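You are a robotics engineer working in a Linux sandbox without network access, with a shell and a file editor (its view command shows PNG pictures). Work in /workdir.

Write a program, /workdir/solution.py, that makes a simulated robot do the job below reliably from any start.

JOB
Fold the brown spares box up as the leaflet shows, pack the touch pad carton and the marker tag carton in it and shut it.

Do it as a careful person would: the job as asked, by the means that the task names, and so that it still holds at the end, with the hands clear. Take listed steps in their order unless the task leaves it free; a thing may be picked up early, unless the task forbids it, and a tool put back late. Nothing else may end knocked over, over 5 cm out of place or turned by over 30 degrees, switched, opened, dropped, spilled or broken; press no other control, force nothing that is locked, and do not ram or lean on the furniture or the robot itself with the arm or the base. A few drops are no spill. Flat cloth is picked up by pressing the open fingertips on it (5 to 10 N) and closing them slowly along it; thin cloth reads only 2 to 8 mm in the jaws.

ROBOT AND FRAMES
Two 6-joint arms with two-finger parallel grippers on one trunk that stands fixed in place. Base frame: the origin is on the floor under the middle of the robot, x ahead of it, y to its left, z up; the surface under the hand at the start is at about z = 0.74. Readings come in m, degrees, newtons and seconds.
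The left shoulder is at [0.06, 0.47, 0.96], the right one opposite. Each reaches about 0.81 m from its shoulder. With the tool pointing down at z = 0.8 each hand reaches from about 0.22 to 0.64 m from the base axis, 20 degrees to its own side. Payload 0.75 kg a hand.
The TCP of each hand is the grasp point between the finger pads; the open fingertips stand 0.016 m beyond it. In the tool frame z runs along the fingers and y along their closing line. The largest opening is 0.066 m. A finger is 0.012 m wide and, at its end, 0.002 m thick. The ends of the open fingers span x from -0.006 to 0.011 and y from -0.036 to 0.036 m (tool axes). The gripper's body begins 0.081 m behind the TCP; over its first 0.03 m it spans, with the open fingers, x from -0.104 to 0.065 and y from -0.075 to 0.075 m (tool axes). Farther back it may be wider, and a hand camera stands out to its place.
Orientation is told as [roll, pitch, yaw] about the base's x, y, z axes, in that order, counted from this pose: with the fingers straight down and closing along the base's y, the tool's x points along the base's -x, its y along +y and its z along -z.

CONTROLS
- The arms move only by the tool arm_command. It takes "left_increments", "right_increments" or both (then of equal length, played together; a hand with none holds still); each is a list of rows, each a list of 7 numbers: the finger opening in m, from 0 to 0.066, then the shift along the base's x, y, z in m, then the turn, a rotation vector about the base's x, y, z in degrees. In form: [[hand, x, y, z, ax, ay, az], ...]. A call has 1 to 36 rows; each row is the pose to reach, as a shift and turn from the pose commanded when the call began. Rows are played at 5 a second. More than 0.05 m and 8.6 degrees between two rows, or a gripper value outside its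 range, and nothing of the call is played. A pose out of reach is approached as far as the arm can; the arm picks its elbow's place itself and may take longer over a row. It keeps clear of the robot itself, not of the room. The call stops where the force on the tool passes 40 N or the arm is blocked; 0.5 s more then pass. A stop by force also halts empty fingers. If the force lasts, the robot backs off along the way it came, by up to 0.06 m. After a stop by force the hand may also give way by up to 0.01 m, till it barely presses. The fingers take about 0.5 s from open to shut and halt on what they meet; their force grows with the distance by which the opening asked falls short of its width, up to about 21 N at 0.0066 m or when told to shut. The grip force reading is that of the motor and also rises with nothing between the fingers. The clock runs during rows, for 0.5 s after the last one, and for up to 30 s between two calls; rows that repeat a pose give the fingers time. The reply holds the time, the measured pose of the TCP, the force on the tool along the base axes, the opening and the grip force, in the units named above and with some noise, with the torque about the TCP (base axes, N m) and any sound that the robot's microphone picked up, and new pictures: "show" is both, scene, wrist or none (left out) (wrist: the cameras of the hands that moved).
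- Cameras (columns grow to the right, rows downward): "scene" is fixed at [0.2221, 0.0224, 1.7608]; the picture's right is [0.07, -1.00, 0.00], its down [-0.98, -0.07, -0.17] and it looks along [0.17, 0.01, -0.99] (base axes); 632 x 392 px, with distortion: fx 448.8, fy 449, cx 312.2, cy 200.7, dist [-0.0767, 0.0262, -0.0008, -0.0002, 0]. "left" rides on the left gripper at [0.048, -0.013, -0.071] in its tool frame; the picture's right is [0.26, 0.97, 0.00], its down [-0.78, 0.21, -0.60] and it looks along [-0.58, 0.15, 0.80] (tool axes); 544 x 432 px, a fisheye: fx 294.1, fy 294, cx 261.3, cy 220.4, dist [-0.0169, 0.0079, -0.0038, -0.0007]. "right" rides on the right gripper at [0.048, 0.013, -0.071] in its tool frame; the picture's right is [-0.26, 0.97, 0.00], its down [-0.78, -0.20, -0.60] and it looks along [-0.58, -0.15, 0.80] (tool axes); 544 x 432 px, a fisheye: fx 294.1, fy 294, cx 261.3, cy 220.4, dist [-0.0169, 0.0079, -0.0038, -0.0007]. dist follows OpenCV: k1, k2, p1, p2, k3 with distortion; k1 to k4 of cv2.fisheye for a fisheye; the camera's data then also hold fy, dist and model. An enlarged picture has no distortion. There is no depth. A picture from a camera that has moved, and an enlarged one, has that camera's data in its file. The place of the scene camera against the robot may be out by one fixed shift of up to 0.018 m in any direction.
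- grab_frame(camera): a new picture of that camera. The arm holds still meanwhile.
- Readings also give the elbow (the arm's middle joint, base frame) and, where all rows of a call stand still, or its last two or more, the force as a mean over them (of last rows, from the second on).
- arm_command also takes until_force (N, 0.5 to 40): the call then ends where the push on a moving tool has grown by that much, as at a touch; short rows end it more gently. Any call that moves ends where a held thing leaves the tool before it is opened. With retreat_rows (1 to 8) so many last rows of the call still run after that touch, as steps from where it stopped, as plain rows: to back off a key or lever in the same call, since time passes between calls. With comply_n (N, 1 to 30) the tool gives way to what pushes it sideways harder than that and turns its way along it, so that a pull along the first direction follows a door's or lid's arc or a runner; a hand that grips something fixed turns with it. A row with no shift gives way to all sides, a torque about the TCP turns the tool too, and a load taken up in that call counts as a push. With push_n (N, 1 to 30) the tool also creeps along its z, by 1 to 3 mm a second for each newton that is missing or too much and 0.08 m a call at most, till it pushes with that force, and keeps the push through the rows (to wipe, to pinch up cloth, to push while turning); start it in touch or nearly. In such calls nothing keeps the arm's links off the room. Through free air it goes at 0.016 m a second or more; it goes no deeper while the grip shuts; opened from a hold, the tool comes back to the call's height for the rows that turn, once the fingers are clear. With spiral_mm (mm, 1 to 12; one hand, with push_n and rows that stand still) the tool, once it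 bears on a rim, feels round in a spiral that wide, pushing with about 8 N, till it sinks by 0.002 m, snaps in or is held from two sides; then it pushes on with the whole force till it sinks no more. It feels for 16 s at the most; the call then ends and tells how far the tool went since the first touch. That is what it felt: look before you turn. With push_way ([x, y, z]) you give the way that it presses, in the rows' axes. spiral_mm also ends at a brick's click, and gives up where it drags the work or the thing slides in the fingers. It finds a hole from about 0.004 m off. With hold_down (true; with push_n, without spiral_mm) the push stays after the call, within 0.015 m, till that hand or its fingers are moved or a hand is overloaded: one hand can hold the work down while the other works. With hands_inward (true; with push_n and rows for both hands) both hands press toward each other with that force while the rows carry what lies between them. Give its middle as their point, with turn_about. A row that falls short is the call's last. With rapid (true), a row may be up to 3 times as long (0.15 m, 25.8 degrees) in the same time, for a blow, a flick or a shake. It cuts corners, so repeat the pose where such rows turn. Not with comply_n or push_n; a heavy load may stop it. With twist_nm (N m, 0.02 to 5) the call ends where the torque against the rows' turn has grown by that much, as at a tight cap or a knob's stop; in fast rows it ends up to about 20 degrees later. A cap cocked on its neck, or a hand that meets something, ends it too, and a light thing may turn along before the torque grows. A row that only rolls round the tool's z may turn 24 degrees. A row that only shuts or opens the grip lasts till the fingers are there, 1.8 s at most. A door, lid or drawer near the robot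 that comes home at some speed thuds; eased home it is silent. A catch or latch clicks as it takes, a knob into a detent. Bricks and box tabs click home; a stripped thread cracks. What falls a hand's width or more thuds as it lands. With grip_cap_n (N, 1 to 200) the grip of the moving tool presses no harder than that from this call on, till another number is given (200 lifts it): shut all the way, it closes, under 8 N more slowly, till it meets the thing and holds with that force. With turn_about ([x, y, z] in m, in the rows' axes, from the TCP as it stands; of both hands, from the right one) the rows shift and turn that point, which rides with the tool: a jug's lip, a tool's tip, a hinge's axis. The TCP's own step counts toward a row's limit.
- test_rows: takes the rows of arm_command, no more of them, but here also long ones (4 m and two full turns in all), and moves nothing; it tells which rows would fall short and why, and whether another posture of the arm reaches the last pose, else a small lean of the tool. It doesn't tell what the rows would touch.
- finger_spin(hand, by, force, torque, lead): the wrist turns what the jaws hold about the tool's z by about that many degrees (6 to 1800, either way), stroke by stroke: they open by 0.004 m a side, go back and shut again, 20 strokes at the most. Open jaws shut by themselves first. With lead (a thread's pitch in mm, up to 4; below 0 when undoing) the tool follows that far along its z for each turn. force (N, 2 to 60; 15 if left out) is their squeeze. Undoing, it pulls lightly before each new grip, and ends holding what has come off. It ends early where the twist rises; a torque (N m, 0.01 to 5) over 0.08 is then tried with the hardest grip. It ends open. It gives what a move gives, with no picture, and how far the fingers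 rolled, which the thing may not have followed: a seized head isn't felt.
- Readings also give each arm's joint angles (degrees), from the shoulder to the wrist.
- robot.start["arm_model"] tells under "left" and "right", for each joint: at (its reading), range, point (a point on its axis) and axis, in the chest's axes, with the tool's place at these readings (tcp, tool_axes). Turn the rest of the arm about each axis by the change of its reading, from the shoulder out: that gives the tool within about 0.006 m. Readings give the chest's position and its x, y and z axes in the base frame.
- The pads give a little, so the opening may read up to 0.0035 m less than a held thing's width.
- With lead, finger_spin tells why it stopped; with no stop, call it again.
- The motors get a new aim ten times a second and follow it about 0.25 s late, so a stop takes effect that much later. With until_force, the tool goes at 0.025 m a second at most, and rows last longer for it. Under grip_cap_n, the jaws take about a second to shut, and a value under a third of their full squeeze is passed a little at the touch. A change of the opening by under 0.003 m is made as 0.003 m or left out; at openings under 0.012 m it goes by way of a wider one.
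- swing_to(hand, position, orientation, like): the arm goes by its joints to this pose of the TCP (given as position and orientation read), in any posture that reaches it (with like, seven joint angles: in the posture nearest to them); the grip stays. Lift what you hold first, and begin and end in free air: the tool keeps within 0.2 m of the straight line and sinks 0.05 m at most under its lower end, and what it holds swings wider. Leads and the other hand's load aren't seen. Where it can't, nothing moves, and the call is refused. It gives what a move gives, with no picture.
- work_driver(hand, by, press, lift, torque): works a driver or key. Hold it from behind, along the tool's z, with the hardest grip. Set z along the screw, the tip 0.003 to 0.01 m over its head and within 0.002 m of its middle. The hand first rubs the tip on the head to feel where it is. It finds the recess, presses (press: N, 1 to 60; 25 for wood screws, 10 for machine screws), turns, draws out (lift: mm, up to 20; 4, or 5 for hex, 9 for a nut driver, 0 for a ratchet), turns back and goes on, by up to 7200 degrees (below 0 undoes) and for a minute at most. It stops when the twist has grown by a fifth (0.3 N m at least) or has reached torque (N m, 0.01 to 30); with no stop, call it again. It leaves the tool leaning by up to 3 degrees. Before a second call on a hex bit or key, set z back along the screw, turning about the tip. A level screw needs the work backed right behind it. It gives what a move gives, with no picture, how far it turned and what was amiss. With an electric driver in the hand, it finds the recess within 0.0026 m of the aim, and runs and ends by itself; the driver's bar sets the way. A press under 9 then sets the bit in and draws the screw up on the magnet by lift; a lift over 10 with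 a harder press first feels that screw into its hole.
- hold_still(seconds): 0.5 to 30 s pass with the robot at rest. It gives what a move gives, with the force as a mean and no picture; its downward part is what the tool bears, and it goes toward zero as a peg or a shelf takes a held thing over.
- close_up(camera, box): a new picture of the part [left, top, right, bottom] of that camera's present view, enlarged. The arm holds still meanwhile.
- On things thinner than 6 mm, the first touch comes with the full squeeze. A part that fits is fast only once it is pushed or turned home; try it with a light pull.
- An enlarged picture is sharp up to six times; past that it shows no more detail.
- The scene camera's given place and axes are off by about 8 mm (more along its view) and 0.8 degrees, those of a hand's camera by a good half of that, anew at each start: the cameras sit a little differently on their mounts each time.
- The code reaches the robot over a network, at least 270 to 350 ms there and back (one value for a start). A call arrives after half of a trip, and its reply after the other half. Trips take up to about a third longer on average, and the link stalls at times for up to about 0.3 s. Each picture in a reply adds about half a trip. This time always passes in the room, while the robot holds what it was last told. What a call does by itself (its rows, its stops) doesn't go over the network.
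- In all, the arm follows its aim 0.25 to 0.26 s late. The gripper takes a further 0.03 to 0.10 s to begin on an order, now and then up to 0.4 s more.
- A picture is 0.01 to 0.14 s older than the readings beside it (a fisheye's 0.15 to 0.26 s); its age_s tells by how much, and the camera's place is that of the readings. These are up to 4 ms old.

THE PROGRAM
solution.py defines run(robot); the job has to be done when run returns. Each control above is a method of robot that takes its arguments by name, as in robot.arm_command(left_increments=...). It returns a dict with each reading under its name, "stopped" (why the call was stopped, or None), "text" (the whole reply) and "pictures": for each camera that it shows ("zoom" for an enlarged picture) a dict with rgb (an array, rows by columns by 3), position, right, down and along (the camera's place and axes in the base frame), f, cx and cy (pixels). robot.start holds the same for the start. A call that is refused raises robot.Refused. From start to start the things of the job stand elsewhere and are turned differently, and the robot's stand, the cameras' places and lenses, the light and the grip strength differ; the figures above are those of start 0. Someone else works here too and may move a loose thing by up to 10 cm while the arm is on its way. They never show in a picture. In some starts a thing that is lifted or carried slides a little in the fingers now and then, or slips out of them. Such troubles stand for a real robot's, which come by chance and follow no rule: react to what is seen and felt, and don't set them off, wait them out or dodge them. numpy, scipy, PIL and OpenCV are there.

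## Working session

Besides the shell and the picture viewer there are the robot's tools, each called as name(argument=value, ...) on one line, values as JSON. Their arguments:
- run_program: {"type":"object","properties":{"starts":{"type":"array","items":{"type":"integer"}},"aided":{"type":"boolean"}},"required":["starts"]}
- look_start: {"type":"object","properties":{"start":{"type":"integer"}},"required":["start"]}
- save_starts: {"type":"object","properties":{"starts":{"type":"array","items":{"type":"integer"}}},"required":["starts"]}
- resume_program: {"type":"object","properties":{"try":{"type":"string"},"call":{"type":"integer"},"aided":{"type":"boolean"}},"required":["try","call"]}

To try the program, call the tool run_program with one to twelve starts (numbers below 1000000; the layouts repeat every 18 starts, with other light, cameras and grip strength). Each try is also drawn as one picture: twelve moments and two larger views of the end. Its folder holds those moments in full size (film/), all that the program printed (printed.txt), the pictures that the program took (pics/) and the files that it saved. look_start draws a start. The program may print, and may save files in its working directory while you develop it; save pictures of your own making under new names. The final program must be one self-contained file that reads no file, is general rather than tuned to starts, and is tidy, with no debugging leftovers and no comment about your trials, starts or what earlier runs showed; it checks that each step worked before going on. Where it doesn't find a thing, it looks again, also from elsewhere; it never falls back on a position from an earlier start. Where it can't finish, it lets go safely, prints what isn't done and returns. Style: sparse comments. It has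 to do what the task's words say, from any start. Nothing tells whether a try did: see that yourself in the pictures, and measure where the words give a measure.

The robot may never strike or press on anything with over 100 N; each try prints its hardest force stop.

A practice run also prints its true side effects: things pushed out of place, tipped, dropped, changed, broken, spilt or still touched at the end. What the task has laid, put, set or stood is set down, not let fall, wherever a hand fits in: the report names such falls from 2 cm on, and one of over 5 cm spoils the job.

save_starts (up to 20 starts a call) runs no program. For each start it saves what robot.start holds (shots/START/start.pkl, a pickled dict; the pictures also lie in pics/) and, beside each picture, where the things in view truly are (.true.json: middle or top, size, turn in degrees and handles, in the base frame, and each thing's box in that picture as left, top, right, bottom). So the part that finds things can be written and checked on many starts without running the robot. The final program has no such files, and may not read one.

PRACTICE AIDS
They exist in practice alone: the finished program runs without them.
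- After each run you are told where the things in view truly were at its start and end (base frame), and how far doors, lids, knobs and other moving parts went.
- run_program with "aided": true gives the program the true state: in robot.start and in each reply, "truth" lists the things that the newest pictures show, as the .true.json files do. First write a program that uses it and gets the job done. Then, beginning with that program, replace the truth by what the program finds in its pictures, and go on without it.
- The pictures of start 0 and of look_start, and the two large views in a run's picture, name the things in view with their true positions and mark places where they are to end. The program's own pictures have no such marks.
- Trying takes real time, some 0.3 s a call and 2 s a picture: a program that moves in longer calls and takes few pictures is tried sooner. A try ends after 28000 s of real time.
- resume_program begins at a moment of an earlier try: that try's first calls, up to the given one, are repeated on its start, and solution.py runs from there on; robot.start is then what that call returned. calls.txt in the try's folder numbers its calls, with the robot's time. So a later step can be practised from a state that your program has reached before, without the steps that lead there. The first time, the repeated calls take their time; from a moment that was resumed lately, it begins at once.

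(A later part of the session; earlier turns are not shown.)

run_program(starts=[100,101,102,103,104,105,106,107,108,109])

```text
start 100: the program ran to its end; ended at 768 s after 181 calls; force stops 0; side effects: none; picture: runs/069_start100/film.png
truly, at the start (base frame, m): brown spares box middle [0.469, 0.052, 0.741], turned -16.0 degrees; touch pad carton middle [0.338, -0.239, 0.749], turned 84.0 degrees; brown spares box inside top [0.47, 0.054, 0.743], turned -16.0 degrees; marker tag carton middle [0.617, -0.281, 0.749], turned -177.0 degrees; brown spares box left side middle [0.362, 0.082, 0.741], turned to 0.0 degrees (shut 90.0, open 0.0); brown spares box left back ear middle [0.394, 0.193, 0.741], turned to 0.0 degrees (shut 90.0, open 0.0); brown spares box left front ear middle [0.331, -0.031, 0.741], turned to -0.0 degrees (shut 90.0, open 0.0); brown spares box back wall middle [0.5, 0.164, 0.741], turned to -0.0 degrees (shut 90.0, open 0.0); tennis ball middle [0.333, -0.346, 0.777], turned -83.0 degrees; brown spares box front wall middle [0.438, -0.059, 0.741], turned to -0.0 degrees (shut 90.0, open 0.0); brown spares box wall top middle [0.431, -0.086, 0.741], turned to -0.0 degrees (shut 90.0, open 0.0); brown spares box left lid wing middle [0.434, 0.3, 0.741], turned to 0.0 degrees (shut 90.0, open 0.0); brown spares box inner wall middle [0.423, -0.112, 0.741], turned to 0.0 degrees (shut 90.0, open 0.0); small black dish middle [0.333, -0.346, 0.75], turned -83.0 degrees; brown spares box right side middle [0.576, 0.022, 0.741], turned to 0.0 degrees (shut 90.0, open 0.0); brown spares box lid middle [0.53, 0.27, 0.741], turned to 0.0 degrees (shut 90.0, open 0.0)
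truly, at the end (base frame, m): brown spares box inside top [0.4, 0.035, 0.743], turned 0.0 degrees; tennis ball middle [0.333, -0.346, 0.777], turned -83.0 degrees; brown spares box wall top middle [0.4, -0.055, 0.79], turned to 82.0 degrees (shut 90.0, open 0.0); small black dish middle [0.333, -0.346, 0.75], turned -83.0 degrees; brown spares box front wall middle [0.4, -0.058, 0.766], turned to 89.4 degrees (shut 90.0, open 0.0); brown spares box lid flap middle [0.4, -0.047, 0.77], turned to 87.1 degrees (shut 90.0, open 0.0); brown spares box inner wall middle [0.4, -0.051, 0.767], turned to 97.1 degrees (shut 90.0, open 0.0); brown spares box lid middle [0.4, 0.04, 0.79], turned to 92.5 degrees (shut 90.0, open 0.0); brown spares box left lid wing middle [0.318, 0.037, 0.771], turned to 90.9 degrees (shut 90.0, open 0.0); brown spares box left side middle [0.313, 0.033, 0.766], turned to 89.4 degrees (shut 90.0, open 0.0); brown spares box right lid wing middle [0.481, 0.038, 0.771], turned to 90.5 degrees (shut 90.0, open 0.0); brown spares box right side middle [0.487, 0.034, 0.766], turned to 89.2 degrees (shut 90.0, open 0.0); brown spares box back wall middle [0.399, 0.126, 0.766], turned to 87.4 degrees (shut 90.0, open 0.0)
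truly, parts that move: brown spares box left side turns from 90 (shut) to 0 (open) degrees: 0 at the start, 0 to 149.6 on the way, 89.4 at the end; brown spares box left back ear turns from 90 (shut) to 0 (open) degrees: 0 at the start, -39.5 to 156.1 on the way, 89.4 at the end; brown spares box left front ear turns from 90 (shut) to 0 (open) degrees: -0 at the start, -39.5 to 152.9 on the way, 89.6 at the end; brown spares box back wall turns from 90 (shut) to 0 (open) degrees: -0 at the start, -2.3 to 90.5 on the way, 87.4 at the end; brown spares box front wall turns from 90 (shut) to 0 (open) degrees: -0 at the start, -0 to 90.5 on the way, 89.4 at the end; brown spares box wall top turns from 90 (shut) to 0 (open) degrees: -0 at the start, -0 to 97.8 on the way, 82 at the end; brown spares box left lid wing turns from 90 (shut) to 0 (open) degrees: 0 at the start, 0 to 152.8 on the way, 90.9 at the end; brown spares box inner wall turns from 90 (shut) to 0 (open) degrees: 0 at the start, 0 to 111.3 on the way, 97.1 at the end
The box is folded, packed and shut.

start 101: the program ran to its end; ended at 888 s after 224 calls; force stops 0; side effects: none; picture: runs/069_start101/film.png
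truly, at the start (base frame, m): brown spares box middle [0.439, 0.011, 0.741], turned -11.0 degrees; touch pad carton middle [0.407, -0.317, 0.749], turned 138.0 degrees; brown spares box inside top [0.439, 0.012, 0.743], turned -11.0 degrees; marker tag carton middle [0.516, -0.28, 0.749], turned 10.0 degrees; brown spares box left side middle [0.33, 0.031, 0.741], turned to 0.0 degrees (shut 90.0, open 0.0); tennis ball middle [0.555, -0.433, 0.777], turned -86.0 degrees; brown spares box left front ear middle [0.308, -0.084, 0.741], turned to -0.0 degrees (shut 90.0, open 0.0); brown spares box left back ear middle [0.351, 0.144, 0.741], turned to 0.0 degrees (shut 90.0, open 0.0); small black dish middle [0.555, -0.433, 0.75], turned -86.0 degrees; brown spares box front wall middle [0.417, -0.103, 0.741], turned to -0.0 degrees (shut 90.0, open 0.0); brown spares box inner wall middle [0.407, -0.156, 0.741], turned to 0.0 degrees (shut 90.0, open 0.0); brown spares box wall top middle [0.412, -0.13, 0.741], turned to -0.0 degrees (shut 90.0, open 0.0); brown spares box back wall middle [0.46, 0.125, 0.741], turned to -0.0 degrees (shut 90.0, open 0.0); brown spares box left lid wing middle [0.382, 0.255, 0.741], turned to 0.0 degrees (shut 90.0, open 0.0); brown spares box right side middle [0.547, -0.01, 0.741], turned to 0.0 degrees (shut 90.0, open 0.0); brown spares box right front ear middle [0.525, -0.125, 0.741], turned to -0.0 degrees (shut 90.0, open 0.0)
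truly, at the end (base frame, m): brown spares box middle [0.398, 0.04, 0.741], turned -4.0 degrees; touch pad carton middle [0.407, -0.317, 0.749], turned 138.0 degrees; brown spares box inside top [0.398, 0.041, 0.743], turned -4.0 degrees; marker tag carton middle [0.516, -0.28, 0.749], turned 10.0 degrees; brown spares box lid flap middle [0.41, 0.216, 0.933], turned to 1.1 degrees (shut 90.0, open 0.0); brown spares box wall top middle [0.392, -0.049, 0.79], turned to 82.1 degrees (shut 90.0, open 0.0); brown spares box left lid wing middle [0.308, 0.204, 0.832], turned to -1.2 degrees (shut 90.0, open 0.0); brown spares box front wall middle [0.392, -0.052, 0.766], turned to 89.5 degrees (shut 90.0, open 0.0); brown spares box inner wall middle [0.393, -0.045, 0.767], turned to 97.0 degrees (shut 90.0, open 0.0); brown spares box lid middle [0.409, 0.196, 0.829], turned to 75.3 degrees (shut 90.0, open 0.0); brown spares box right lid wing middle [0.509, 0.19, 0.832], turned to -1.0 degrees (shut 90.0, open 0.0); brown spares box left side middle [0.312, 0.045, 0.766], turned to 90.9 degrees (shut 90.0, open 0.0); tennis ball middle [0.555, -0.433, 0.777], turned -86.0 degrees; brown spares box right side middle [0.485, 0.034, 0.766], turned to 89.0 degrees (shut 90.0, open 0.0); small black dish middle [0.555, -0.433, 0.75], turned -86.0 degrees; brown spares box left back ear middle [0.345, 0.13, 0.765], turned to 93.3 degrees (shut 90.0, open 0.0)
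truly, parts that move: brown spares box left side turns from 90 (shut) to 0 (open) degrees: 0 at the start, 0 to 145 on the way, 90.9 at the end; brown spares box left front ear turns from 90 (shut) to 0 (open) degrees: -0 at the start, -24.5 to 153.3 on the way, 89.6 at the end; brown spares box left back ear turns from 90 (shut) to 0 (open) degrees: 0 at the start, -24.5 to 165.7 on the way, 93.3 at the end; brown spares box front wall turns from 90 (shut) to 0 (open) degrees: -0 at the start, -0 to 90.4 on the way, 89.5 at the end; brown spares box inner wall turns from 90 (shut) to 0 (open) degrees: 0 at the start, 0 to 112.8 on the way, 97 at the end; brown spares box wall top turns from 90 (shut) to 0 (open) degrees: -0 at the start, -0 to 97.2 on the way, 82.1 at the end; brown spares box back wall turns from 90 (shut) to 0 (open) degrees: -0 at the start, -2.3 to 17.2 on the way, 3.3 at the end; brown spares box left lid wing turns from 90 (shut) to 0 (open) degrees: 0 at the start, -1.2 to 0.3 on the way, -1.2 at the end
Stopping, since folding the back wall did not succeed. Not done: folding the back wall, folding the far wing, folding the near wing, folding the flap, packing the cartons, shutting the lid.

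start 102: the program ran to its end; ended at 800 s after 192 calls; force stops 0; side effects: none; picture: runs/069_start102/film.png
truly, at the start (base frame, m): brown spares box middle [0.441, 0.029, 0.741], turned 6.0 degrees; touch pad carton middle [0.341, -0.258, 0.749], turned 114.0 degrees; brown spares box inside top [0.44, 0.03, 0.743], turned 6.0 degrees; marker tag carton middle [0.575, -0.222, 0.749], turned 92.0 degrees; brown spares box left side middle [0.331, 0.016, 0.741], turned to 0.0 degrees (shut 90.0, open 0.0); brown spares box left back ear middle [0.318, 0.131, 0.741], turned to 0.0 degrees (shut 90.0, open 0.0); brown spares box left front ear middle [0.344, -0.1, 0.741], turned to -0.0 degrees (shut 90.0, open 0.0); brown spares box back wall middle [0.428, 0.144, 0.741], turned to -0.0 degrees (shut 90.0, open 0.0); brown spares box left lid wing middle [0.315, 0.245, 0.741], turned to 0.0 degrees (shut 90.0, open 0.0); brown spares box inner wall middle [0.46, -0.14, 0.741], turned to 0.0 degrees (shut 90.0, open 0.0); brown spares box front wall middle [0.454, -0.086, 0.741], turned to -0.0 degrees (shut 90.0, open 0.0); brown spares box wall top middle [0.457, -0.114, 0.741], turned to -0.0 degrees (shut 90.0, open 0.0); brown spares box lid middle [0.415, 0.253, 0.741], turned to 0.0 degrees (shut 90.0, open 0.0); tennis ball middle [0.499, -0.361, 0.777], turned -78.0 degrees; brown spares box right side middle [0.551, 0.041, 0.741], turned to 0.0 degrees (shut 90.0, open 0.0); brown spares box right back ear middle [0.538, 0.155, 0.741], turned to 0.0 degrees (shut 90.0, open 0.0)
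truly, at the end (base frame, m): brown spares box middle [0.402, 0.029, 0.741], turned 1.0 degrees; brown spares box wall top middle [0.404, -0.059, 0.79], turned to 82.2 degrees (shut 90.0, open 0.0); brown spares box front wall middle [0.404, -0.062, 0.766], turned to 89.5 degrees (shut 90.0, open 0.0); brown spares box lid flap middle [0.403, -0.051, 0.77], turned to 87.1 degrees (shut 90.0, open 0.0); brown spares box inner wall middle [0.403, -0.055, 0.767], turned to 96.8 degrees (shut 90.0, open 0.0); tennis ball middle [0.499, -0.361, 0.777], turned -78.0 degrees; small black dish middle [0.499, -0.361, 0.75], turned -78.0 degrees; brown spares box lid middle [0.402, 0.037, 0.79], turned to 92.5 degrees (shut 90.0, open 0.0); brown spares box left lid wing middle [0.32, 0.032, 0.771], turned to 91.6 degrees (shut 90.0, open 0.0); brown spares box left side middle [0.315, 0.028, 0.766], turned to 89.2 degrees (shut 90.0, open 0.0); brown spares box right lid wing middle [0.484, 0.035, 0.771], turned to 90.5 degrees (shut 90.0, open 0.0); brown spares box right side middle [0.489, 0.031, 0.766], turned to 89.3 degrees (shut 90.0, open 0.0); brown spares box back wall middle [0.4, 0.122, 0.766], turned to 87.3 degrees (shut 90.0, open 0.0)
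truly, parts that move: brown spares box left side turns from 90 (shut) to 0 (open) degrees: 0 at the start, 0 to 152.5 on the way, 89.2 at the end; brown spares box left back ear turns from 90 (shut) to 0 (open) degrees: 0 at the start, -50.7 to 153.4 on the way, 89.4 at the end; brown spares box left front ear turns from 90 (shut) to 0 (open) degrees: -0 at the start, -50.7 to 151.9 on the way, 89.6 at the end; brown spares box back wall turns from 90 (shut) to 0 (open) degrees: -0 at the start, -2.4 to 90.5 on the way, 87.3 at the end; brown spares box left lid wing turns from 90 (shut) to 0 (open) degrees: 0 at the start, -0.7 to 153.8 on the way, 91.6 at the end; brown spares box inner wall turns from 90 (shut) to 0 (open) degrees: 0 at the start, 0 to 108.7 on the way, 96.8 at the end; brown spares box front wall turns from 90 (shut) to 0 (open) degrees: -0 at the start, -0 to 90.6 on the way, 89.5 at the end; brown spares box wall top turns from 90 (shut) to 0 (open) degrees: -0 at the start, -0 to 97.9 on the way, 82.2 at the end
Looking again, since stopped in row 7 (right hand): the held thing left the tool; the commanded pose is now the measured one.
The box is folded, packed and shut.

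start 103: the program ran to its end; ended at 734 s after 185 calls; force stops 0; side effects: none; picture: runs/069_start103/film.png
truly, at the start (base frame, m): brown spares box middle [0.488, 0.042, 0.741], turned 3.0 degrees; touch pad carton middle [0.387, -0.303, 0.749], turned -89.0 degrees; brown spares box inside top [0.488, 0.044, 0.743], turned 3.0 degrees; marker tag carton middle [0.598, -0.253, 0.749], turned 56.0 degrees; brown spares box left side middle [0.377, 0.037, 0.741], turned to 0.0 degrees (shut 90.0, open 0.0); brown spares box left back ear middle [0.372, 0.152, 0.741], turned to 0.0 degrees (shut 90.0, open 0.0); brown spares box left front ear middle [0.383, -0.08, 0.741], turned to -0.0 degrees (shut 90.0, open 0.0); brown spares box back wall middle [0.482, 0.158, 0.741], turned to -0.0 degrees (shut 90.0, open 0.0); brown spares box inner wall middle [0.496, -0.128, 0.741], turned to 0.0 degrees (shut 90.0, open 0.0); brown spares box wall top middle [0.494, -0.101, 0.741], turned to -0.0 degrees (shut 90.0, open 0.0); brown spares box left lid wing middle [0.376, 0.267, 0.741], turned to 0.0 degrees (shut 90.0, open 0.0); brown spares box front wall middle [0.493, -0.074, 0.741], turned to -0.0 degrees (shut 90.0, open 0.0); brown spares box lid middle [0.477, 0.268, 0.741], turned to 0.0 degrees (shut 90.0, open 0.0); tennis ball middle [0.471, -0.422, 0.777], turned -122.0 degrees; brown spares box right side middle [0.598, 0.047, 0.741], turned to 0.0 degrees (shut 90.0, open 0.0); brown spares box right back ear middle [0.593, 0.162, 0.741], turned to 0.0 degrees (shut 90.0, open 0.0)
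truly, at the end (base frame, m): brown spares box middle [0.392, 0.031, 0.741], turned -1.0 degrees; touch pad carton middle [0.387, -0.303, 0.749], turned -89.0 degrees; brown spares box inside top [0.392, 0.033, 0.743], turned -1.0 degrees; marker tag carton middle [0.598, -0.253, 0.749], turned 56.0 degrees; brown spares box lid flap middle [0.396, 0.203, 0.936], turned to 1.0 degrees (shut 90.0, open 0.0); brown spares box wall top middle [0.389, -0.057, 0.79], turned to 82.2 degrees (shut 90.0, open 0.0); brown spares box front wall middle [0.389, -0.06, 0.766], turned to 89.4 degrees (shut 90.0, open 0.0); brown spares box left lid wing middle [0.295, 0.189, 0.834], turned to -0.8 degrees (shut 90.0, open 0.0); brown spares box inner wall middle [0.389, -0.053, 0.767], turned to 96.9 degrees (shut 90.0, open 0.0); brown spares box lid middle [0.396, 0.185, 0.831], turned to 75.3 degrees (shut 90.0, open 0.0); tennis ball middle [0.471, -0.422, 0.777], turned -122.0 degrees; small black dish middle [0.471, -0.422, 0.75], turned -122.0 degrees; brown spares box right lid wing middle [0.496, 0.183, 0.834], turned to -0.8 degrees (shut 90.0, open 0.0); brown spares box left side middle [0.305, 0.034, 0.766], turned to 89.9 degrees (shut 90.0, open 0.0); brown spares box right side middle [0.478, 0.029, 0.766], turned to 88.9 degrees (shut 90.0, open 0.0); brown spares box left back ear middle [0.334, 0.121, 0.765], turned to 89.7 degrees (shut 90.0, open 0.0)
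truly, parts that move: brown spares box left side turns from 90 (shut) to 0 (open) degrees: 0 at the start, 0 to 154.1 on the way, 89.9 at the end; brown spares box left back ear turns from 90 (shut) to 0 (open) degrees: 0 at the start, -56.4 to 157.2 on the way, 89.7 at the end; brown spares box left front ear turns from 90 (shut) to 0 (open) degrees: -0 at the start, -56.4 to 153 on the way, 89.6 at the end; brown spares box back wall turns from 90 (shut) to 0 (open) degrees: -0 at the start, -2.2 to 19.7 on the way, 5 at the end; brown spares box inner wall turns from 90 (shut) to 0 (open) degrees: 0 at the start, 0 to 109.1 on the way, 96.9 at the end; brown spares box wall top turns from 90 (shut) to 0 (open) degrees: -0 at the start, -0 to 97.6 on the way, 82.2 at the end; brown spares box left lid wing turns from 90 (shut) to 0 (open) degrees: 0 at the start, -0.9 to 0.2 on the way, -0.8 at the end; brown spares box front wall turns from 90 (shut) to 0 (open) degrees: -0 at the start, -0 to 90.4 on the way, 89.4 at the end
Stopping, since folding the back wall did not succeed. Not done: folding the back wall, folding the far wing, folding the near wing, folding the flap, packing the cartons, shutting the lid.

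start 104: the program ran to its end; ended at 859 s after 200 calls; force stops 0; side effects: none; picture: runs/069_start104/film.png
truly, at the start (base frame, m): brown spares box middle [0.397, 0.082, 0.741], turned 64.0 degrees; touch pad carton middle [0.555, -0.218, 0.749], turned 45.0 degrees; brown spares box inside top [0.396, 0.083, 0.743], turned 64.0 degrees; marker tag carton middle [0.589, -0.059, 0.749], turned -31.0 degrees; brown spares box back wall middle [0.294, 0.134, 0.741], turned to -0.0 degrees (shut 90.0, open 0.0); brown spares box left back ear middle [0.245, 0.034, 0.741], turned to 0.0 degrees (shut 90.0, open 0.0); brown spares box right back ear middle [0.343, 0.232, 0.741], turned to 0.0 degrees (shut 90.0, open 0.0); brown spares box left side middle [0.348, -0.017, 0.741], turned to 0.0 degrees (shut 90.0, open 0.0); brown spares box right side middle [0.447, 0.181, 0.741], turned to 0.0 degrees (shut 90.0, open 0.0); brown spares box lid middle [0.195, 0.183, 0.741], turned to 0.0 degrees (shut 90.0, open 0.0); brown spares box front wall middle [0.501, 0.03, 0.741], turned to -0.0 degrees (shut 90.0, open 0.0); brown spares box left lid wing middle [0.147, 0.094, 0.741], turned to 0.0 degrees (shut 90.0, open 0.0); brown spares box right lid wing middle [0.237, 0.274, 0.741], turned to 0.0 degrees (shut 90.0, open 0.0); brown spares box wall top middle [0.525, 0.018, 0.741], turned to -0.0 degrees (shut 90.0, open 0.0); brown spares box left front ear middle [0.453, -0.069, 0.741], turned to -0.0 degrees (shut 90.0, open 0.0); brown spares box right front ear middle [0.552, 0.129, 0.741], turned to -0.0 degrees (shut 90.0, open 0.0)
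truly, at the end (base frame, m): brown spares box middle [0.403, 0.032, 0.741], turned 1.0 degrees; brown spares box inside top [0.403, 0.034, 0.743], turned 1.0 degrees; brown spares box wall top middle [0.404, -0.056, 0.79], turned to 80.6 degrees (shut 90.0, open 0.0); brown spares box front wall middle [0.404, -0.06, 0.766], turned to 89.5 degrees (shut 90.0, open 0.0); brown spares box lid flap middle [0.403, -0.048, 0.771], turned to 87.2 degrees (shut 90.0, open 0.0); brown spares box inner wall middle [0.403, -0.053, 0.767], turned to 98.5 degrees (shut 90.0, open 0.0); brown spares box lid middle [0.403, 0.039, 0.79], turned to 92.4 degrees (shut 90.0, open 0.0); brown spares box left lid wing middle [0.321, 0.035, 0.771], turned to 90.5 degrees (shut 90.0, open 0.0); brown spares box left side middle [0.316, 0.031, 0.766], turned to 89.6 degrees (shut 90.0, open 0.0); box leaflet middle [0.627, 0.384, 0.873], turned -56.0 degrees; brown spares box right lid wing middle [0.485, 0.037, 0.771], turned to 90.4 degrees (shut 90.0, open 0.0); brown spares box right side middle [0.49, 0.033, 0.766], turned to 89.2 degrees (shut 90.0, open 0.0); brown spares box back wall middle [0.402, 0.125, 0.766], turned to 87.3 degrees (shut 90.0, open 0.0)
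truly, parts that move: brown spares box back wall turns from 90 (shut) to 0 (open) degrees: -0 at the start, -2.3 to 90.6 on the way, 87.3 at the end; brown spares box left back ear turns from 90 (shut) to 0 (open) degrees: 0 at the start, -42.9 to 155.4 on the way, 89.4 at the end; brown spares box right back ear turns from 90 (shut) to 0 (open) degrees: 0 at the start, -35 to 155.4 on the way, 89.5 at the end; brown spares box left side turns from 90 (shut) to 0 (open) degrees: 0 at the start, 0 to 150.3 on the way, 89.6 at the end; brown spares box right side turns from 90 (shut) to 0 (open) degrees: 0 at the start, 0 to 148.5 on the way, 89.2 at the end; brown spares box lid turns from 90 (shut) to 0 (open) degrees: 0 at the start, -7.8 to 92.4 on the way, 92.4 at the end; brown spares box front wall turns from 90 (shut) to 0 (open) degrees: -0 at the start, -0 to 90.5 on the way, 89.5 at the end; brown spares box left lid wing turns from 90 (shut) to 0 (open) degrees: 0 at the start, 0 to 152.3 on the way, 90.5 at the end
The box is folded, packed and shut.

start 105: the program ran to its end; ended at 306 s after 78 calls; force stops 0; side effects: none; picture: runs/069_start105/film.png
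truly, at the start (base frame, m): brown spares box middle [0.498, 0.008, 0.741], turned -6.0 degrees; touch pad carton middle [0.356, -0.273, 0.749], turned -3.0 degrees; brown spares box inside top [0.498, 0.009, 0.743], turned -6.0 degrees; marker tag carton middle [0.608, -0.26, 0.749], turned -107.0 degrees; brown spares box left side middle [0.388, 0.019, 0.741], turned to 0.0 degrees (shut 90.0, open 0.0); tennis ball middle [0.44, -0.425, 0.777], turned -92.0 degrees; brown spares box left back ear middle [0.401, 0.134, 0.741], turned to 0.0 degrees (shut 90.0, open 0.0); brown spares box left front ear middle [0.376, -0.097, 0.741], turned to -0.0 degrees (shut 90.0, open 0.0); small black dish middle [0.44, -0.425, 0.75], turned -92.0 degrees; brown spares box back wall middle [0.51, 0.123, 0.741], turned to -0.0 degrees (shut 90.0, open 0.0); brown spares box front wall middle [0.486, -0.107, 0.741], turned to -0.0 degrees (shut 90.0, open 0.0); brown spares box inner wall middle [0.48, -0.161, 0.741], turned to 0.0 degrees (shut 90.0, open 0.0); brown spares box wall top middle [0.483, -0.135, 0.741], turned to -0.0 degrees (shut 90.0, open 0.0); brown spares box left lid wing middle [0.422, 0.247, 0.741], turned to 0.0 degrees (shut 90.0, open 0.0); brown spares box lid middle [0.522, 0.233, 0.741], turned to 0.0 degrees (shut 90.0, open 0.0); brown spares box right side middle [0.608, -0.004, 0.741], turned to 0.0 degrees (shut 90.0, open 0.0)
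truly, at the end (base frame, m): brown spares box middle [0.401, 0.034, 0.741], turned 5.0 degrees; touch pad carton middle [0.356, -0.273, 0.749], turned -3.0 degrees; brown spares box inside top [0.401, 0.036, 0.743], turned 5.0 degrees; marker tag carton middle [0.608, -0.26, 0.749], turned -107.0 degrees; brown spares box inner wall middle [0.415, -0.135, 0.742], turned to -0.0 degrees (shut 90.0, open 0.0); brown spares box left front ear middle [0.301, -0.092, 0.742], turned to 0.3 degrees (shut 90.0, open 0.0); brown spares box wall top middle [0.413, -0.108, 0.742], turned to -0.0 degrees (shut 90.0, open 0.0); tennis ball middle [0.44, -0.425, 0.777], turned -92.0 degrees; brown spares box front wall middle [0.411, -0.081, 0.742], turned to 0.2 degrees (shut 90.0, open 0.0); brown spares box lid flap middle [0.373, 0.365, 0.742], turned to 0.1 degrees (shut 90.0, open 0.0); small black dish middle [0.44, -0.425, 0.75], turned -92.0 degrees; brown spares box lid middle [0.382, 0.26, 0.741], turned to -0.0 degrees (shut 90.0, open 0.0); brown spares box left lid wing middle [0.281, 0.254, 0.742], turned to 0.1 degrees (shut 90.0, open 0.0); brown spares box right front ear middle [0.521, -0.073, 0.742], turned to 1.3 degrees (shut 90.0, open 0.0); brown spares box right lid wing middle [0.482, 0.271, 0.742], turned to 0.2 degrees (shut 90.0, open 0.0); brown spares box left side middle [0.29, 0.025, 0.742], turned to 0.3 degrees (shut 90.0, open 0.0)
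truly, parts that move: brown spares box left side turns from 90 (shut) to 0 (open) degrees: 0 at the start, 0 to 0.3 on the way, 0.3 at the end; brown spares box left back ear turns from 90 (shut) to 0 (open) degrees: 0 at the start, 0 to 0.2 on the way, 0.2 at the end; brown spares box left front ear turns from 90 (shut) to 0 (open) degrees: -0 at the start, -0 to 0.3 on the way, 0.3 at the end; brown spares box back wall turns from 90 (shut) to 0 (open) degrees: -0 at the start, -0.1 to 0.1 on the way, 0 at the end; brown spares box front wall turns from 90 (shut) to 0 (open) degrees: -0 at the start, -0 to 0.3 on the way, 0.2 at the end; brown spares box inner wall turns from 90 (shut) to 0 (open) degrees: 0 at the start, 0 to 0 on the way, -0 at the end; brown spares box wall top turns from 90 (shut) to 0 (open) degrees: -0 at the start, -0 to -0 on the way, -0 at the end; brown spares box left lid wing turns from 90 (shut) to 0 (open) degrees: 0 at the start, 0 to 0.1 on the way, 0.1 at the end
Looking again, since the edge slipped off the finger.
Looking again, since the edge slipped off the finger.
Looking again, since a pose is out of the left arm's reach.
Looking again, since the edge slipped off the finger.
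Looking again, since a pose is out of the right arm's reach.
Looking again, since the edge slipped off the finger.
Stopping, since folding the far side did not succeed. Not done: folding the far side, folding the near side, folding the far back ear, folding the far front ear, folding the near back ear, folding the near front ear, locking the front wall, folding the back wall, folding the far wing, folding the near wing, folding the flap, packing the cartons, shutting the lid.

start 106: the program ran to its end; ended at 823 s after 199 calls; force stops 1, the hardest at 40 N; side effects: none; picture: runs/069_start106/film.png
truly, at the start (base frame, m): brown spares box middle [0.383, -0.012, 0.741], turned -8.0 degrees; touch pad carton middle [0.286, -0.315, 0.749], turned 4.0 degrees; brown spares box inside top [0.383, -0.01, 0.743], turned -8.0 degrees; marker tag carton middle [0.551, -0.244, 0.749], turned 136.0 degrees; brown spares box left side middle [0.273, 0.003, 0.741], turned to 0.0 degrees (shut 90.0, open 0.0); brown spares box left front ear middle [0.258, -0.113, 0.741], turned to -0.0 degrees (shut 90.0, open 0.0); brown spares box left back ear middle [0.289, 0.117, 0.741], turned to 0.0 degrees (shut 90.0, open 0.0); brown spares box front wall middle [0.368, -0.126, 0.741], turned to -0.0 degrees (shut 90.0, open 0.0); brown spares box back wall middle [0.398, 0.103, 0.741], turned to -0.0 degrees (shut 90.0, open 0.0); brown spares box wall top middle [0.364, -0.153, 0.741], turned to -0.0 degrees (shut 90.0, open 0.0); brown spares box inner wall middle [0.361, -0.18, 0.741], turned to 0.0 degrees (shut 90.0, open 0.0); brown spares box right side middle [0.493, -0.026, 0.741], turned to 0.0 degrees (shut 90.0, open 0.0); brown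 spares box right front ear middle [0.477, -0.142, 0.741], turned to -0.0 degrees (shut 90.0, open 0.0); brown spares box left lid wing middle [0.313, 0.229, 0.741], turned to 0.0 degrees (shut 90.0, open 0.0); brown spares box right back ear middle [0.508, 0.088, 0.741], turned to 0.0 degrees (shut 90.0, open 0.0); brown spares box lid middle [0.413, 0.213, 0.741], turned to 0.0 degrees (shut 90.0, open 0.0)
truly, at the end (base frame, m): brown spares box middle [0.401, 0.036, 0.741], turned 1.0 degrees; brown spares box inside top [0.401, 0.038, 0.743], turned 1.0 degrees; brown spares box wall top middle [0.402, -0.052, 0.79], turned to 83.4 degrees (shut 90.0, open 0.0); brown spares box front wall middle [0.402, -0.056, 0.766], turned to 89.4 degrees (shut 90.0, open 0.0); brown spares box inner wall middle [0.402, -0.049, 0.767], turned to 95.7 degrees (shut 90.0, open 0.0); brown spares box lid flap middle [0.401, -0.044, 0.768], turned to 86.7 degrees (shut 90.0, open 0.0); tennis ball middle [0.509, -0.37, 0.777], turned -90.0 degrees; brown spares box lid middle [0.401, 0.043, 0.789], turned to 93.0 degrees (shut 90.0, open 0.0); brown spares box left lid wing middle [0.319, 0.039, 0.77], turned to 89.9 degrees (shut 90.0, open 0.0); brown spares box left side middle [0.314, 0.035, 0.766], turned to 89.3 degrees (shut 90.0, open 0.0); small black dish middle [0.509, -0.37, 0.75], turned -90.0 degrees; brown spares box right lid wing middle [0.482, 0.041, 0.77], turned to 91.1 degrees (shut 90.0, open 0.0); brown spares box right side middle [0.488, 0.037, 0.766], turned to 89.3 degrees (shut 90.0, open 0.0); brown spares box back wall middle [0.4, 0.129, 0.766], turned to 87.5 degrees (shut 90.0, open 0.0)
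truly, parts that move: brown spares box left side turns from 90 (shut) to 0 (open) degrees: 0 at the start, 0 to 151 on the way, 89.3 at the end; brown spares box left front ear turns from 90 (shut) to 0 (open) degrees: -0 at the start, -45.1 to 154.5 on the way, 89.6 at the end; brown spares box left back ear turns from 90 (shut) to 0 (open) degrees: 0 at the start, -45.1 to 157.7 on the way, 89.4 at the end; brown spares box front wall turns from 90 (shut) to 0 (open) degrees: -0 at the start, -0 to 90.6 on the way, 89.4 at the end; brown spares box back wall turns from 90 (shut) to 0 (open) degrees: -0 at the start, -2.3 to 90.6 on the way, 87.5 at the end; brown spares box wall top turns from 90 (shut) to 0 (open) degrees: -0 at the start, -0 to 97.7 on the way, 83.4 at the end; brown spares box inner wall turns from 90 (shut) to 0 (open) degrees: 0 at the start, 0 to 108.2 on the way, 95.7 at the end; brown spares box right side turns from 90 (shut) to 0 (open) degrees: 0 at the start, 0 to 148 on the way, 89.3 at the end
Looking again, since stopped in row 4 (right hand): the force on the tool passed its limit at 40 N (the readings are from after the stop); the commanded pose is now the measured one.
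The box is folded, packed and shut.

start 107: the program ran to its end; ended at 793 s after 187 calls; force stops 0; side effects: none; picture: runs/069_start107/film.png
truly, at the start (base frame, m): brown spares box middle [0.339, 0.039, 0.741], turned 26.0 degrees; touch pad carton middle [0.492, -0.244, 0.749], turned -71.0 degrees; brown spares box inside top [0.339, 0.04, 0.743], turned 26.0 degrees; marker tag carton middle [0.233, -0.246, 0.749], turned 28.0 degrees; tennis ball middle [0.292, -0.426, 0.777], turned -55.0 degrees; small black dish middle [0.292, -0.426, 0.75], turned -55.0 degrees; brown spares box inner wall middle [0.415, -0.114, 0.741], turned to 0.0 degrees (shut 90.0, open 0.0); brown spares box left side middle [0.24, -0.01, 0.741], turned to 0.0 degrees (shut 90.0, open 0.0); brown spares box wall top middle [0.403, -0.089, 0.741], turned to -0.0 degrees (shut 90.0, open 0.0); brown spares box left back ear middle [0.189, 0.093, 0.741], turned to 0.0 degrees (shut 90.0, open 0.0); brown spares box back wall middle [0.288, 0.142, 0.741], turned to -0.0 degrees (shut 90.0, open 0.0); brown spares box left front ear middle [0.293, -0.116, 0.741], turned to -0.0 degrees (shut 90.0, open 0.0); brown spares box front wall middle [0.391, -0.065, 0.741], turned to -0.0 degrees (shut 90.0, open 0.0); brown spares box right side middle [0.439, 0.088, 0.741], turned to 0.0 degrees (shut 90.0, open 0.0); brown spares box right back ear middle [0.387, 0.191, 0.741], turned to 0.0 degrees (shut 90.0, open 0.0); brown spares box right front ear middle [0.491, -0.017, 0.741], turned to -0.0 degrees (shut 90.0, open 0.0)
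truly, at the end (base frame, m): brown spares box middle [0.398, 0.033, 0.741], turned 0.0 degrees; brown spares box wall top middle [0.399, -0.056, 0.79], turned to 81.9 degrees (shut 90.0, open 0.0); brown spares box front wall middle [0.399, -0.059, 0.766], turned to 89.5 degrees (shut 90.0, open 0.0); brown spares box lid flap middle [0.399, -0.048, 0.77], turned to 87.1 degrees (shut 90.0, open 0.0); brown spares box inner wall middle [0.399, -0.052, 0.767], turned to 97.1 degrees (shut 90.0, open 0.0); tennis ball middle [0.292, -0.426, 0.777], turned -55.0 degrees; small black dish middle [0.292, -0.426, 0.75], turned -55.0 degrees; brown spares box lid middle [0.398, 0.04, 0.79], turned to 92.5 degrees (shut 90.0, open 0.0); brown spares box left lid wing middle [0.316, 0.036, 0.771], turned to 89.6 degrees (shut 90.0, open 0.0); brown spares box left side middle [0.312, 0.032, 0.766], turned to 89.5 degrees (shut 90.0, open 0.0); brown spares box right lid wing middle [0.48, 0.037, 0.771], turned to 91.3 degrees (shut 90.0, open 0.0); brown spares box right side middle [0.485, 0.033, 0.766], turned to 89.2 degrees (shut 90.0, open 0.0); brown spares box back wall middle [0.398, 0.125, 0.766], turned to 87.4 degrees (shut 90.0, open 0.0)
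truly, parts that move: brown spares box inner wall turns from 90 (shut) to 0 (open) degrees: 0 at the start, 0 to 110.9 on the way, 97.1 at the end; brown spares box left side turns from 90 (shut) to 0 (open) degrees: 0 at the start, 0 to 148.1 on the way, 89.5 at the end; brown spares box wall top turns from 90 (shut) to 0 (open) degrees: -0 at the start, -0 to 97.6 on the way, 81.9 at the end; brown spares box left back ear turns from 90 (shut) to 0 (open) degrees: 0 at the start, -33.7 to 152.9 on the way, 89.4 at the end; brown spares box back wall turns from 90 (shut) to 0 (open) degrees: -0 at the start, -2.4 to 90.5 on the way, 87.4 at the end; brown spares box left front ear turns from 90 (shut) to 0 (open) degrees: -0 at the start, -33.7 to 154 on the way, 89.6 at the end; brown spares box front wall turns from 90 (shut) to 0 (open) degrees: -0 at the start, -0 to 90.5 on the way, 89.5 at the end; brown spares box right side turns from 90 (shut) to 0 (open) degrees: 0 at the start, 0 to 147.1 on the way, 89.2 at the end
The box is folded, packed and shut.

start 108: the program ran to its end; ended at 777 s after 187 calls; force stops 1, the hardest at 40 N; side effects: none; picture: runs/069_start108/film.png
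truly, at the start (base frame, m): brown spares box middle [0.353, 0.09, 0.741], turned 7.0 degrees; touch pad carton middle [0.399, -0.21, 0.749], turned 90.0 degrees; brown spares box inside top [0.353, 0.092, 0.743], turned 7.0 degrees; marker tag carton middle [0.566, -0.256, 0.749], turned 21.0 degrees; brown spares box back wall middle [0.339, 0.205, 0.741], turned to -0.0 degrees (shut 90.0, open 0.0); brown spares box left side middle [0.243, 0.076, 0.741], turned to 0.0 degrees (shut 90.0, open 0.0); brown spares box left back ear middle [0.229, 0.19, 0.741], turned to 0.0 degrees (shut 90.0, open 0.0); brown spares box right side middle [0.463, 0.104, 0.741], turned to 0.0 degrees (shut 90.0, open 0.0); brown spares box right back ear middle [0.448, 0.218, 0.741], turned to 0.0 degrees (shut 90.0, open 0.0); brown spares box front wall middle [0.368, -0.025, 0.741], turned to -0.0 degrees (shut 90.0, open 0.0); brown spares box lid middle [0.325, 0.314, 0.741], turned to 0.0 degrees (shut 90.0, open 0.0); brown spares box left front ear middle [0.258, -0.04, 0.741], turned to -0.0 degrees (shut 90.0, open 0.0); brown spares box wall top middle [0.371, -0.052, 0.741], turned to -0.0 degrees (shut 90.0, open 0.0); brown spares box left lid wing middle [0.225, 0.305, 0.741], turned to 0.0 degrees (shut 90.0, open 0.0); brown spares box right front ear middle [0.477, -0.013, 0.741], turned to -0.0 degrees (shut 90.0, open 0.0); brown spares box inner wall middle [0.374, -0.079, 0.741], turned to 0.0 degrees (shut 90.0, open 0.0)
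truly, at the end (base frame, m): brown spares box middle [0.405, 0.036, 0.741], turned 0.0 degrees; tennis ball middle [0.31, -0.326, 0.777], turned -84.0 degrees; brown spares box wall top middle [0.406, -0.053, 0.79], turned to 82.0 degrees (shut 90.0, open 0.0); small black dish middle [0.31, -0.326, 0.75], turned -84.0 degrees; brown spares box front wall middle [0.406, -0.056, 0.766], turned to 89.5 degrees (shut 90.0, open 0.0); brown spares box lid flap middle [0.406, -0.045, 0.771], turned to 88.0 degrees (shut 90.0, open 0.0); brown spares box inner wall middle [0.406, -0.049, 0.767], turned to 97.1 degrees (shut 90.0, open 0.0); brown spares box lid middle [0.405, 0.042, 0.79], turned to 91.7 degrees (shut 90.0, open 0.0); brown spares box left lid wing middle [0.324, 0.039, 0.771], turned to 90.9 degrees (shut 90.0, open 0.0); brown spares box left side middle [0.319, 0.035, 0.766], turned to 89.7 degrees (shut 90.0, open 0.0); brown spares box right lid wing middle [0.487, 0.04, 0.771], turned to 91.6 degrees (shut 90.0, open 0.0); brown spares box right side middle [0.492, 0.036, 0.766], turned to 89.1 degrees (shut 90.0, open 0.0); brown spares box back wall middle [0.405, 0.128, 0.766], turned to 88.0 degrees (shut 90.0, open 0.0)
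truly, parts that move: brown spares box back wall turns from 90 (shut) to 0 (open) degrees: -0 at the start, -2.3 to 90.7 on the way, 88 at the end; brown spares box left side turns from 90 (shut) to 0 (open) degrees: 0 at the start, 0 to 154.1 on the way, 89.7 at the end; brown spares box left back ear turns from 90 (shut) to 0 (open) degrees: 0 at the start, -56.4 to 153.6 on the way, 89.8 at the end; brown spares box right side turns from 90 (shut) to 0 (open) degrees: 0 at the start, 0 to 145.1 on the way, 89.1 at the end; brown spares box right back ear turns from 90 (shut) to 0 (open) degrees: 0 at the start, -24.5 to 155.8 on the way, 89.4 at the end; brown spares box front wall turns from 90 (shut) to 0 (open) degrees: -0 at the start, -0 to 90.6 on the way, 89.5 at the end; brown spares box lid turns from 90 (shut) to 0 (open) degrees: 0 at the start, -5.7 to 91.7 on the way, 91.7 at the end; brown spares box left front ear turns from 90 (shut) to 0 (open) degrees: -0 at the start, -56.5 to 154.7 on the way, 89.6 at the end
Looking again, since stopped in row 16 (left hand): the force on the tool passed its limit at 40 N (the readings are from after the stop); the commanded pose is now the measured one.
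The box is folded, packed and shut.

start 109: the program ran to its end; ended at 786 s after 188 calls; force stops 1, the hardest at 40 N; side effects: none; picture: runs/069_start109/film.png
truly, at the start (base frame, m): brown spares box middle [0.391, -0.032, 0.741], turned 10.0 degrees; touch pad carton middle [0.334, -0.319, 0.749], turned 132.0 degrees; brown spares box inside top [0.39, -0.03, 0.743], turned 10.0 degrees; marker tag carton middle [0.524, -0.292, 0.749], turned -108.0 degrees; brown spares box back wall middle [0.37, 0.082, 0.741], turned to -0.0 degrees (shut 90.0, open 0.0); brown spares box left back ear middle [0.261, 0.062, 0.741], turned to 0.0 degrees (shut 90.0, open 0.0); brown spares box left side middle [0.282, -0.051, 0.741], turned to 0.0 degrees (shut 90.0, open 0.0); brown spares box right back ear middle [0.479, 0.101, 0.741], turned to 0.0 degrees (shut 90.0, open 0.0); brown spares box lid middle [0.35, 0.191, 0.741], turned to 0.0 degrees (shut 90.0, open 0.0); tennis ball middle [0.486, -0.426, 0.777], turned -54.0 degrees; brown spares box right side middle [0.499, -0.012, 0.741], turned to 0.0 degrees (shut 90.0, open 0.0); brown spares box left lid wing middle [0.251, 0.176, 0.741], turned to 0.0 degrees (shut 90.0, open 0.0); brown spares box front wall middle [0.411, -0.146, 0.741], turned to -0.0 degrees (shut 90.0, open 0.0); brown spares box right lid wing middle [0.449, 0.212, 0.741], turned to 0.0 degrees (shut 90.0, open 0.0); small black dish middle [0.486, -0.426, 0.75], turned -54.0 degrees; brown spares box inner wall middle [0.421, -0.199, 0.741], turned to 0.0 degrees (shut 90.0, open 0.0)
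truly, at the end (base frame, m): brown spares box middle [0.399, 0.036, 0.741], turned 0.0 degrees; brown spares box wall top middle [0.399, -0.053, 0.79], turned to 81.9 degrees (shut 90.0, open 0.0); brown spares box front wall middle [0.399, -0.056, 0.766], turned to 89.5 degrees (shut 90.0, open 0.0); brown spares box lid flap middle [0.399, -0.044, 0.771], turned to 87.2 degrees (shut 90.0, open 0.0); brown spares box inner wall middle [0.399, -0.049, 0.767], turned to 97.2 degrees (shut 90.0, open 0.0); brown spares box lid middle [0.399, 0.043, 0.79], turned to 92.4 degrees (shut 90.0, open 0.0); brown spares box left lid wing middle [0.317, 0.04, 0.771], turned to 91.1 degrees (shut 90.0, open 0.0); tennis ball middle [0.486, -0.426, 0.777], turned -54.0 degrees; brown spares box left side middle [0.312, 0.036, 0.766], turned to 89.6 degrees (shut 90.0, open 0.0); small black dish middle [0.486, -0.426, 0.75], turned -54.0 degrees; brown spares box right lid wing middle [0.481, 0.04, 0.771], turned to 91.5 degrees (shut 90.0, open 0.0); brown spares box right side middle [0.486, 0.036, 0.766], turned to 89.2 degrees (shut 90.0, open 0.0); brown spares box back wall middle [0.399, 0.129, 0.766], turned to 87.3 degrees (shut 90.0, open 0.0)
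truly, parts that move: brown spares box back wall turns from 90 (shut) to 0 (open) degrees: -0 at the start, -0.1 to 90.5 on the way, 87.3 at the end; brown spares box left back ear turns from 90 (shut) to 0 (open) degrees: 0 at the start, -31.3 to 152.9 on the way, 89.4 at the end; brown spares box left side turns from 90 (shut) to 0 (open) degrees: 0 at the start, 0 to 147.6 on the way, 89.6 at the end; brown spares box right back ear turns from 90 (shut) to 0 (open) degrees: 0 at the start, -36.1 to 154.9 on the way, 89.5 at the end; brown spares box lid turns from 90 (shut) to 0 (open) degrees: 0 at the start, -2.5 to 92.4 on the way, 92.4 at the end; brown spares box right side turns from 90 (shut) to 0 (open) degrees: 0 at the start, 0 to 148.7 on the way, 89.2 at the end; brown spares box left lid wing turns from 90 (shut) to 0 (open) degrees: 0 at the start, 0 to 153 on the way, 91.1 at the end; brown spares box front wall turns from 90 (shut) to 0 (open) degrees: -0 at the start, -0 to 90.6 on the way, 89.5 at the end
Looking again, since stopped in row 9 (right hand): the force on the tool passed its limit at 40 N (the readings are from after the stop); the commanded pose is now the measured one.
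The box is folded, packed and shut.
```

```bash
cd /workdir; ls runs/069_start101 runs/069_start101/film; ls runs/069_start101/pics | wc -l; cat runs/069_start101/printed.txt; sed -n '100,135p' runs/069_start101/calls.txt | cut -c1-200
```

```text
runs/069_start101:
calls.txt
film
film.png
pics
printed.txt
solution.py

runs/069_start101/film:
00_0s.png
01_25s.png
02_71s.png
03_120s.png
04_158s.png
05_207s.png
06_279s.png
07_357s.png
08_444s.png
09_613s.png
10_757s.png
11_888s.png
262
Stopping, since folding the back wall did not succeed. Not done: folding the back wall, folding the far wing, folding the near wing, folding the flap, packing the cartons, shutting the lid.
100 403.1 s close_up
101 408.1 s arm_command
102 415.7 s arm_command
103 418.6 s arm_command
104 419.3 s close_up
105 426.4 s arm_command
106 431.2 s arm_command
107 438.9 s arm_command
108 443.7 s hold_still
109 448.2 s arm_command
110 451.0 s arm_command
111 455.7 s arm_command
112 456.4 s close_up
113 463.7 s arm_command
114 468.3 s arm_command
115 476.0 s arm_command
116 480.8 s hold_still
117 485.3 s arm_command
118 488.1 s arm_command
119 493.0 s arm_command
120 493.7 s close_up
121 500.9 s arm_command
122 505.4 s arm_command
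123 513.1 s arm_command
124 517.9 s hold_still
125 522.4 s arm_command
126 525.2 s arm_command
127 529.9 s arm_command
128 530.7 s close_up
129 538.2 s arm_command
130 543.4 s arm_command
131 546.1 s arm_command
132 547.9 s arm_command
133 552.2 s arm_command
134 557.5 s arm_command
135 559.3 s arm_command
```

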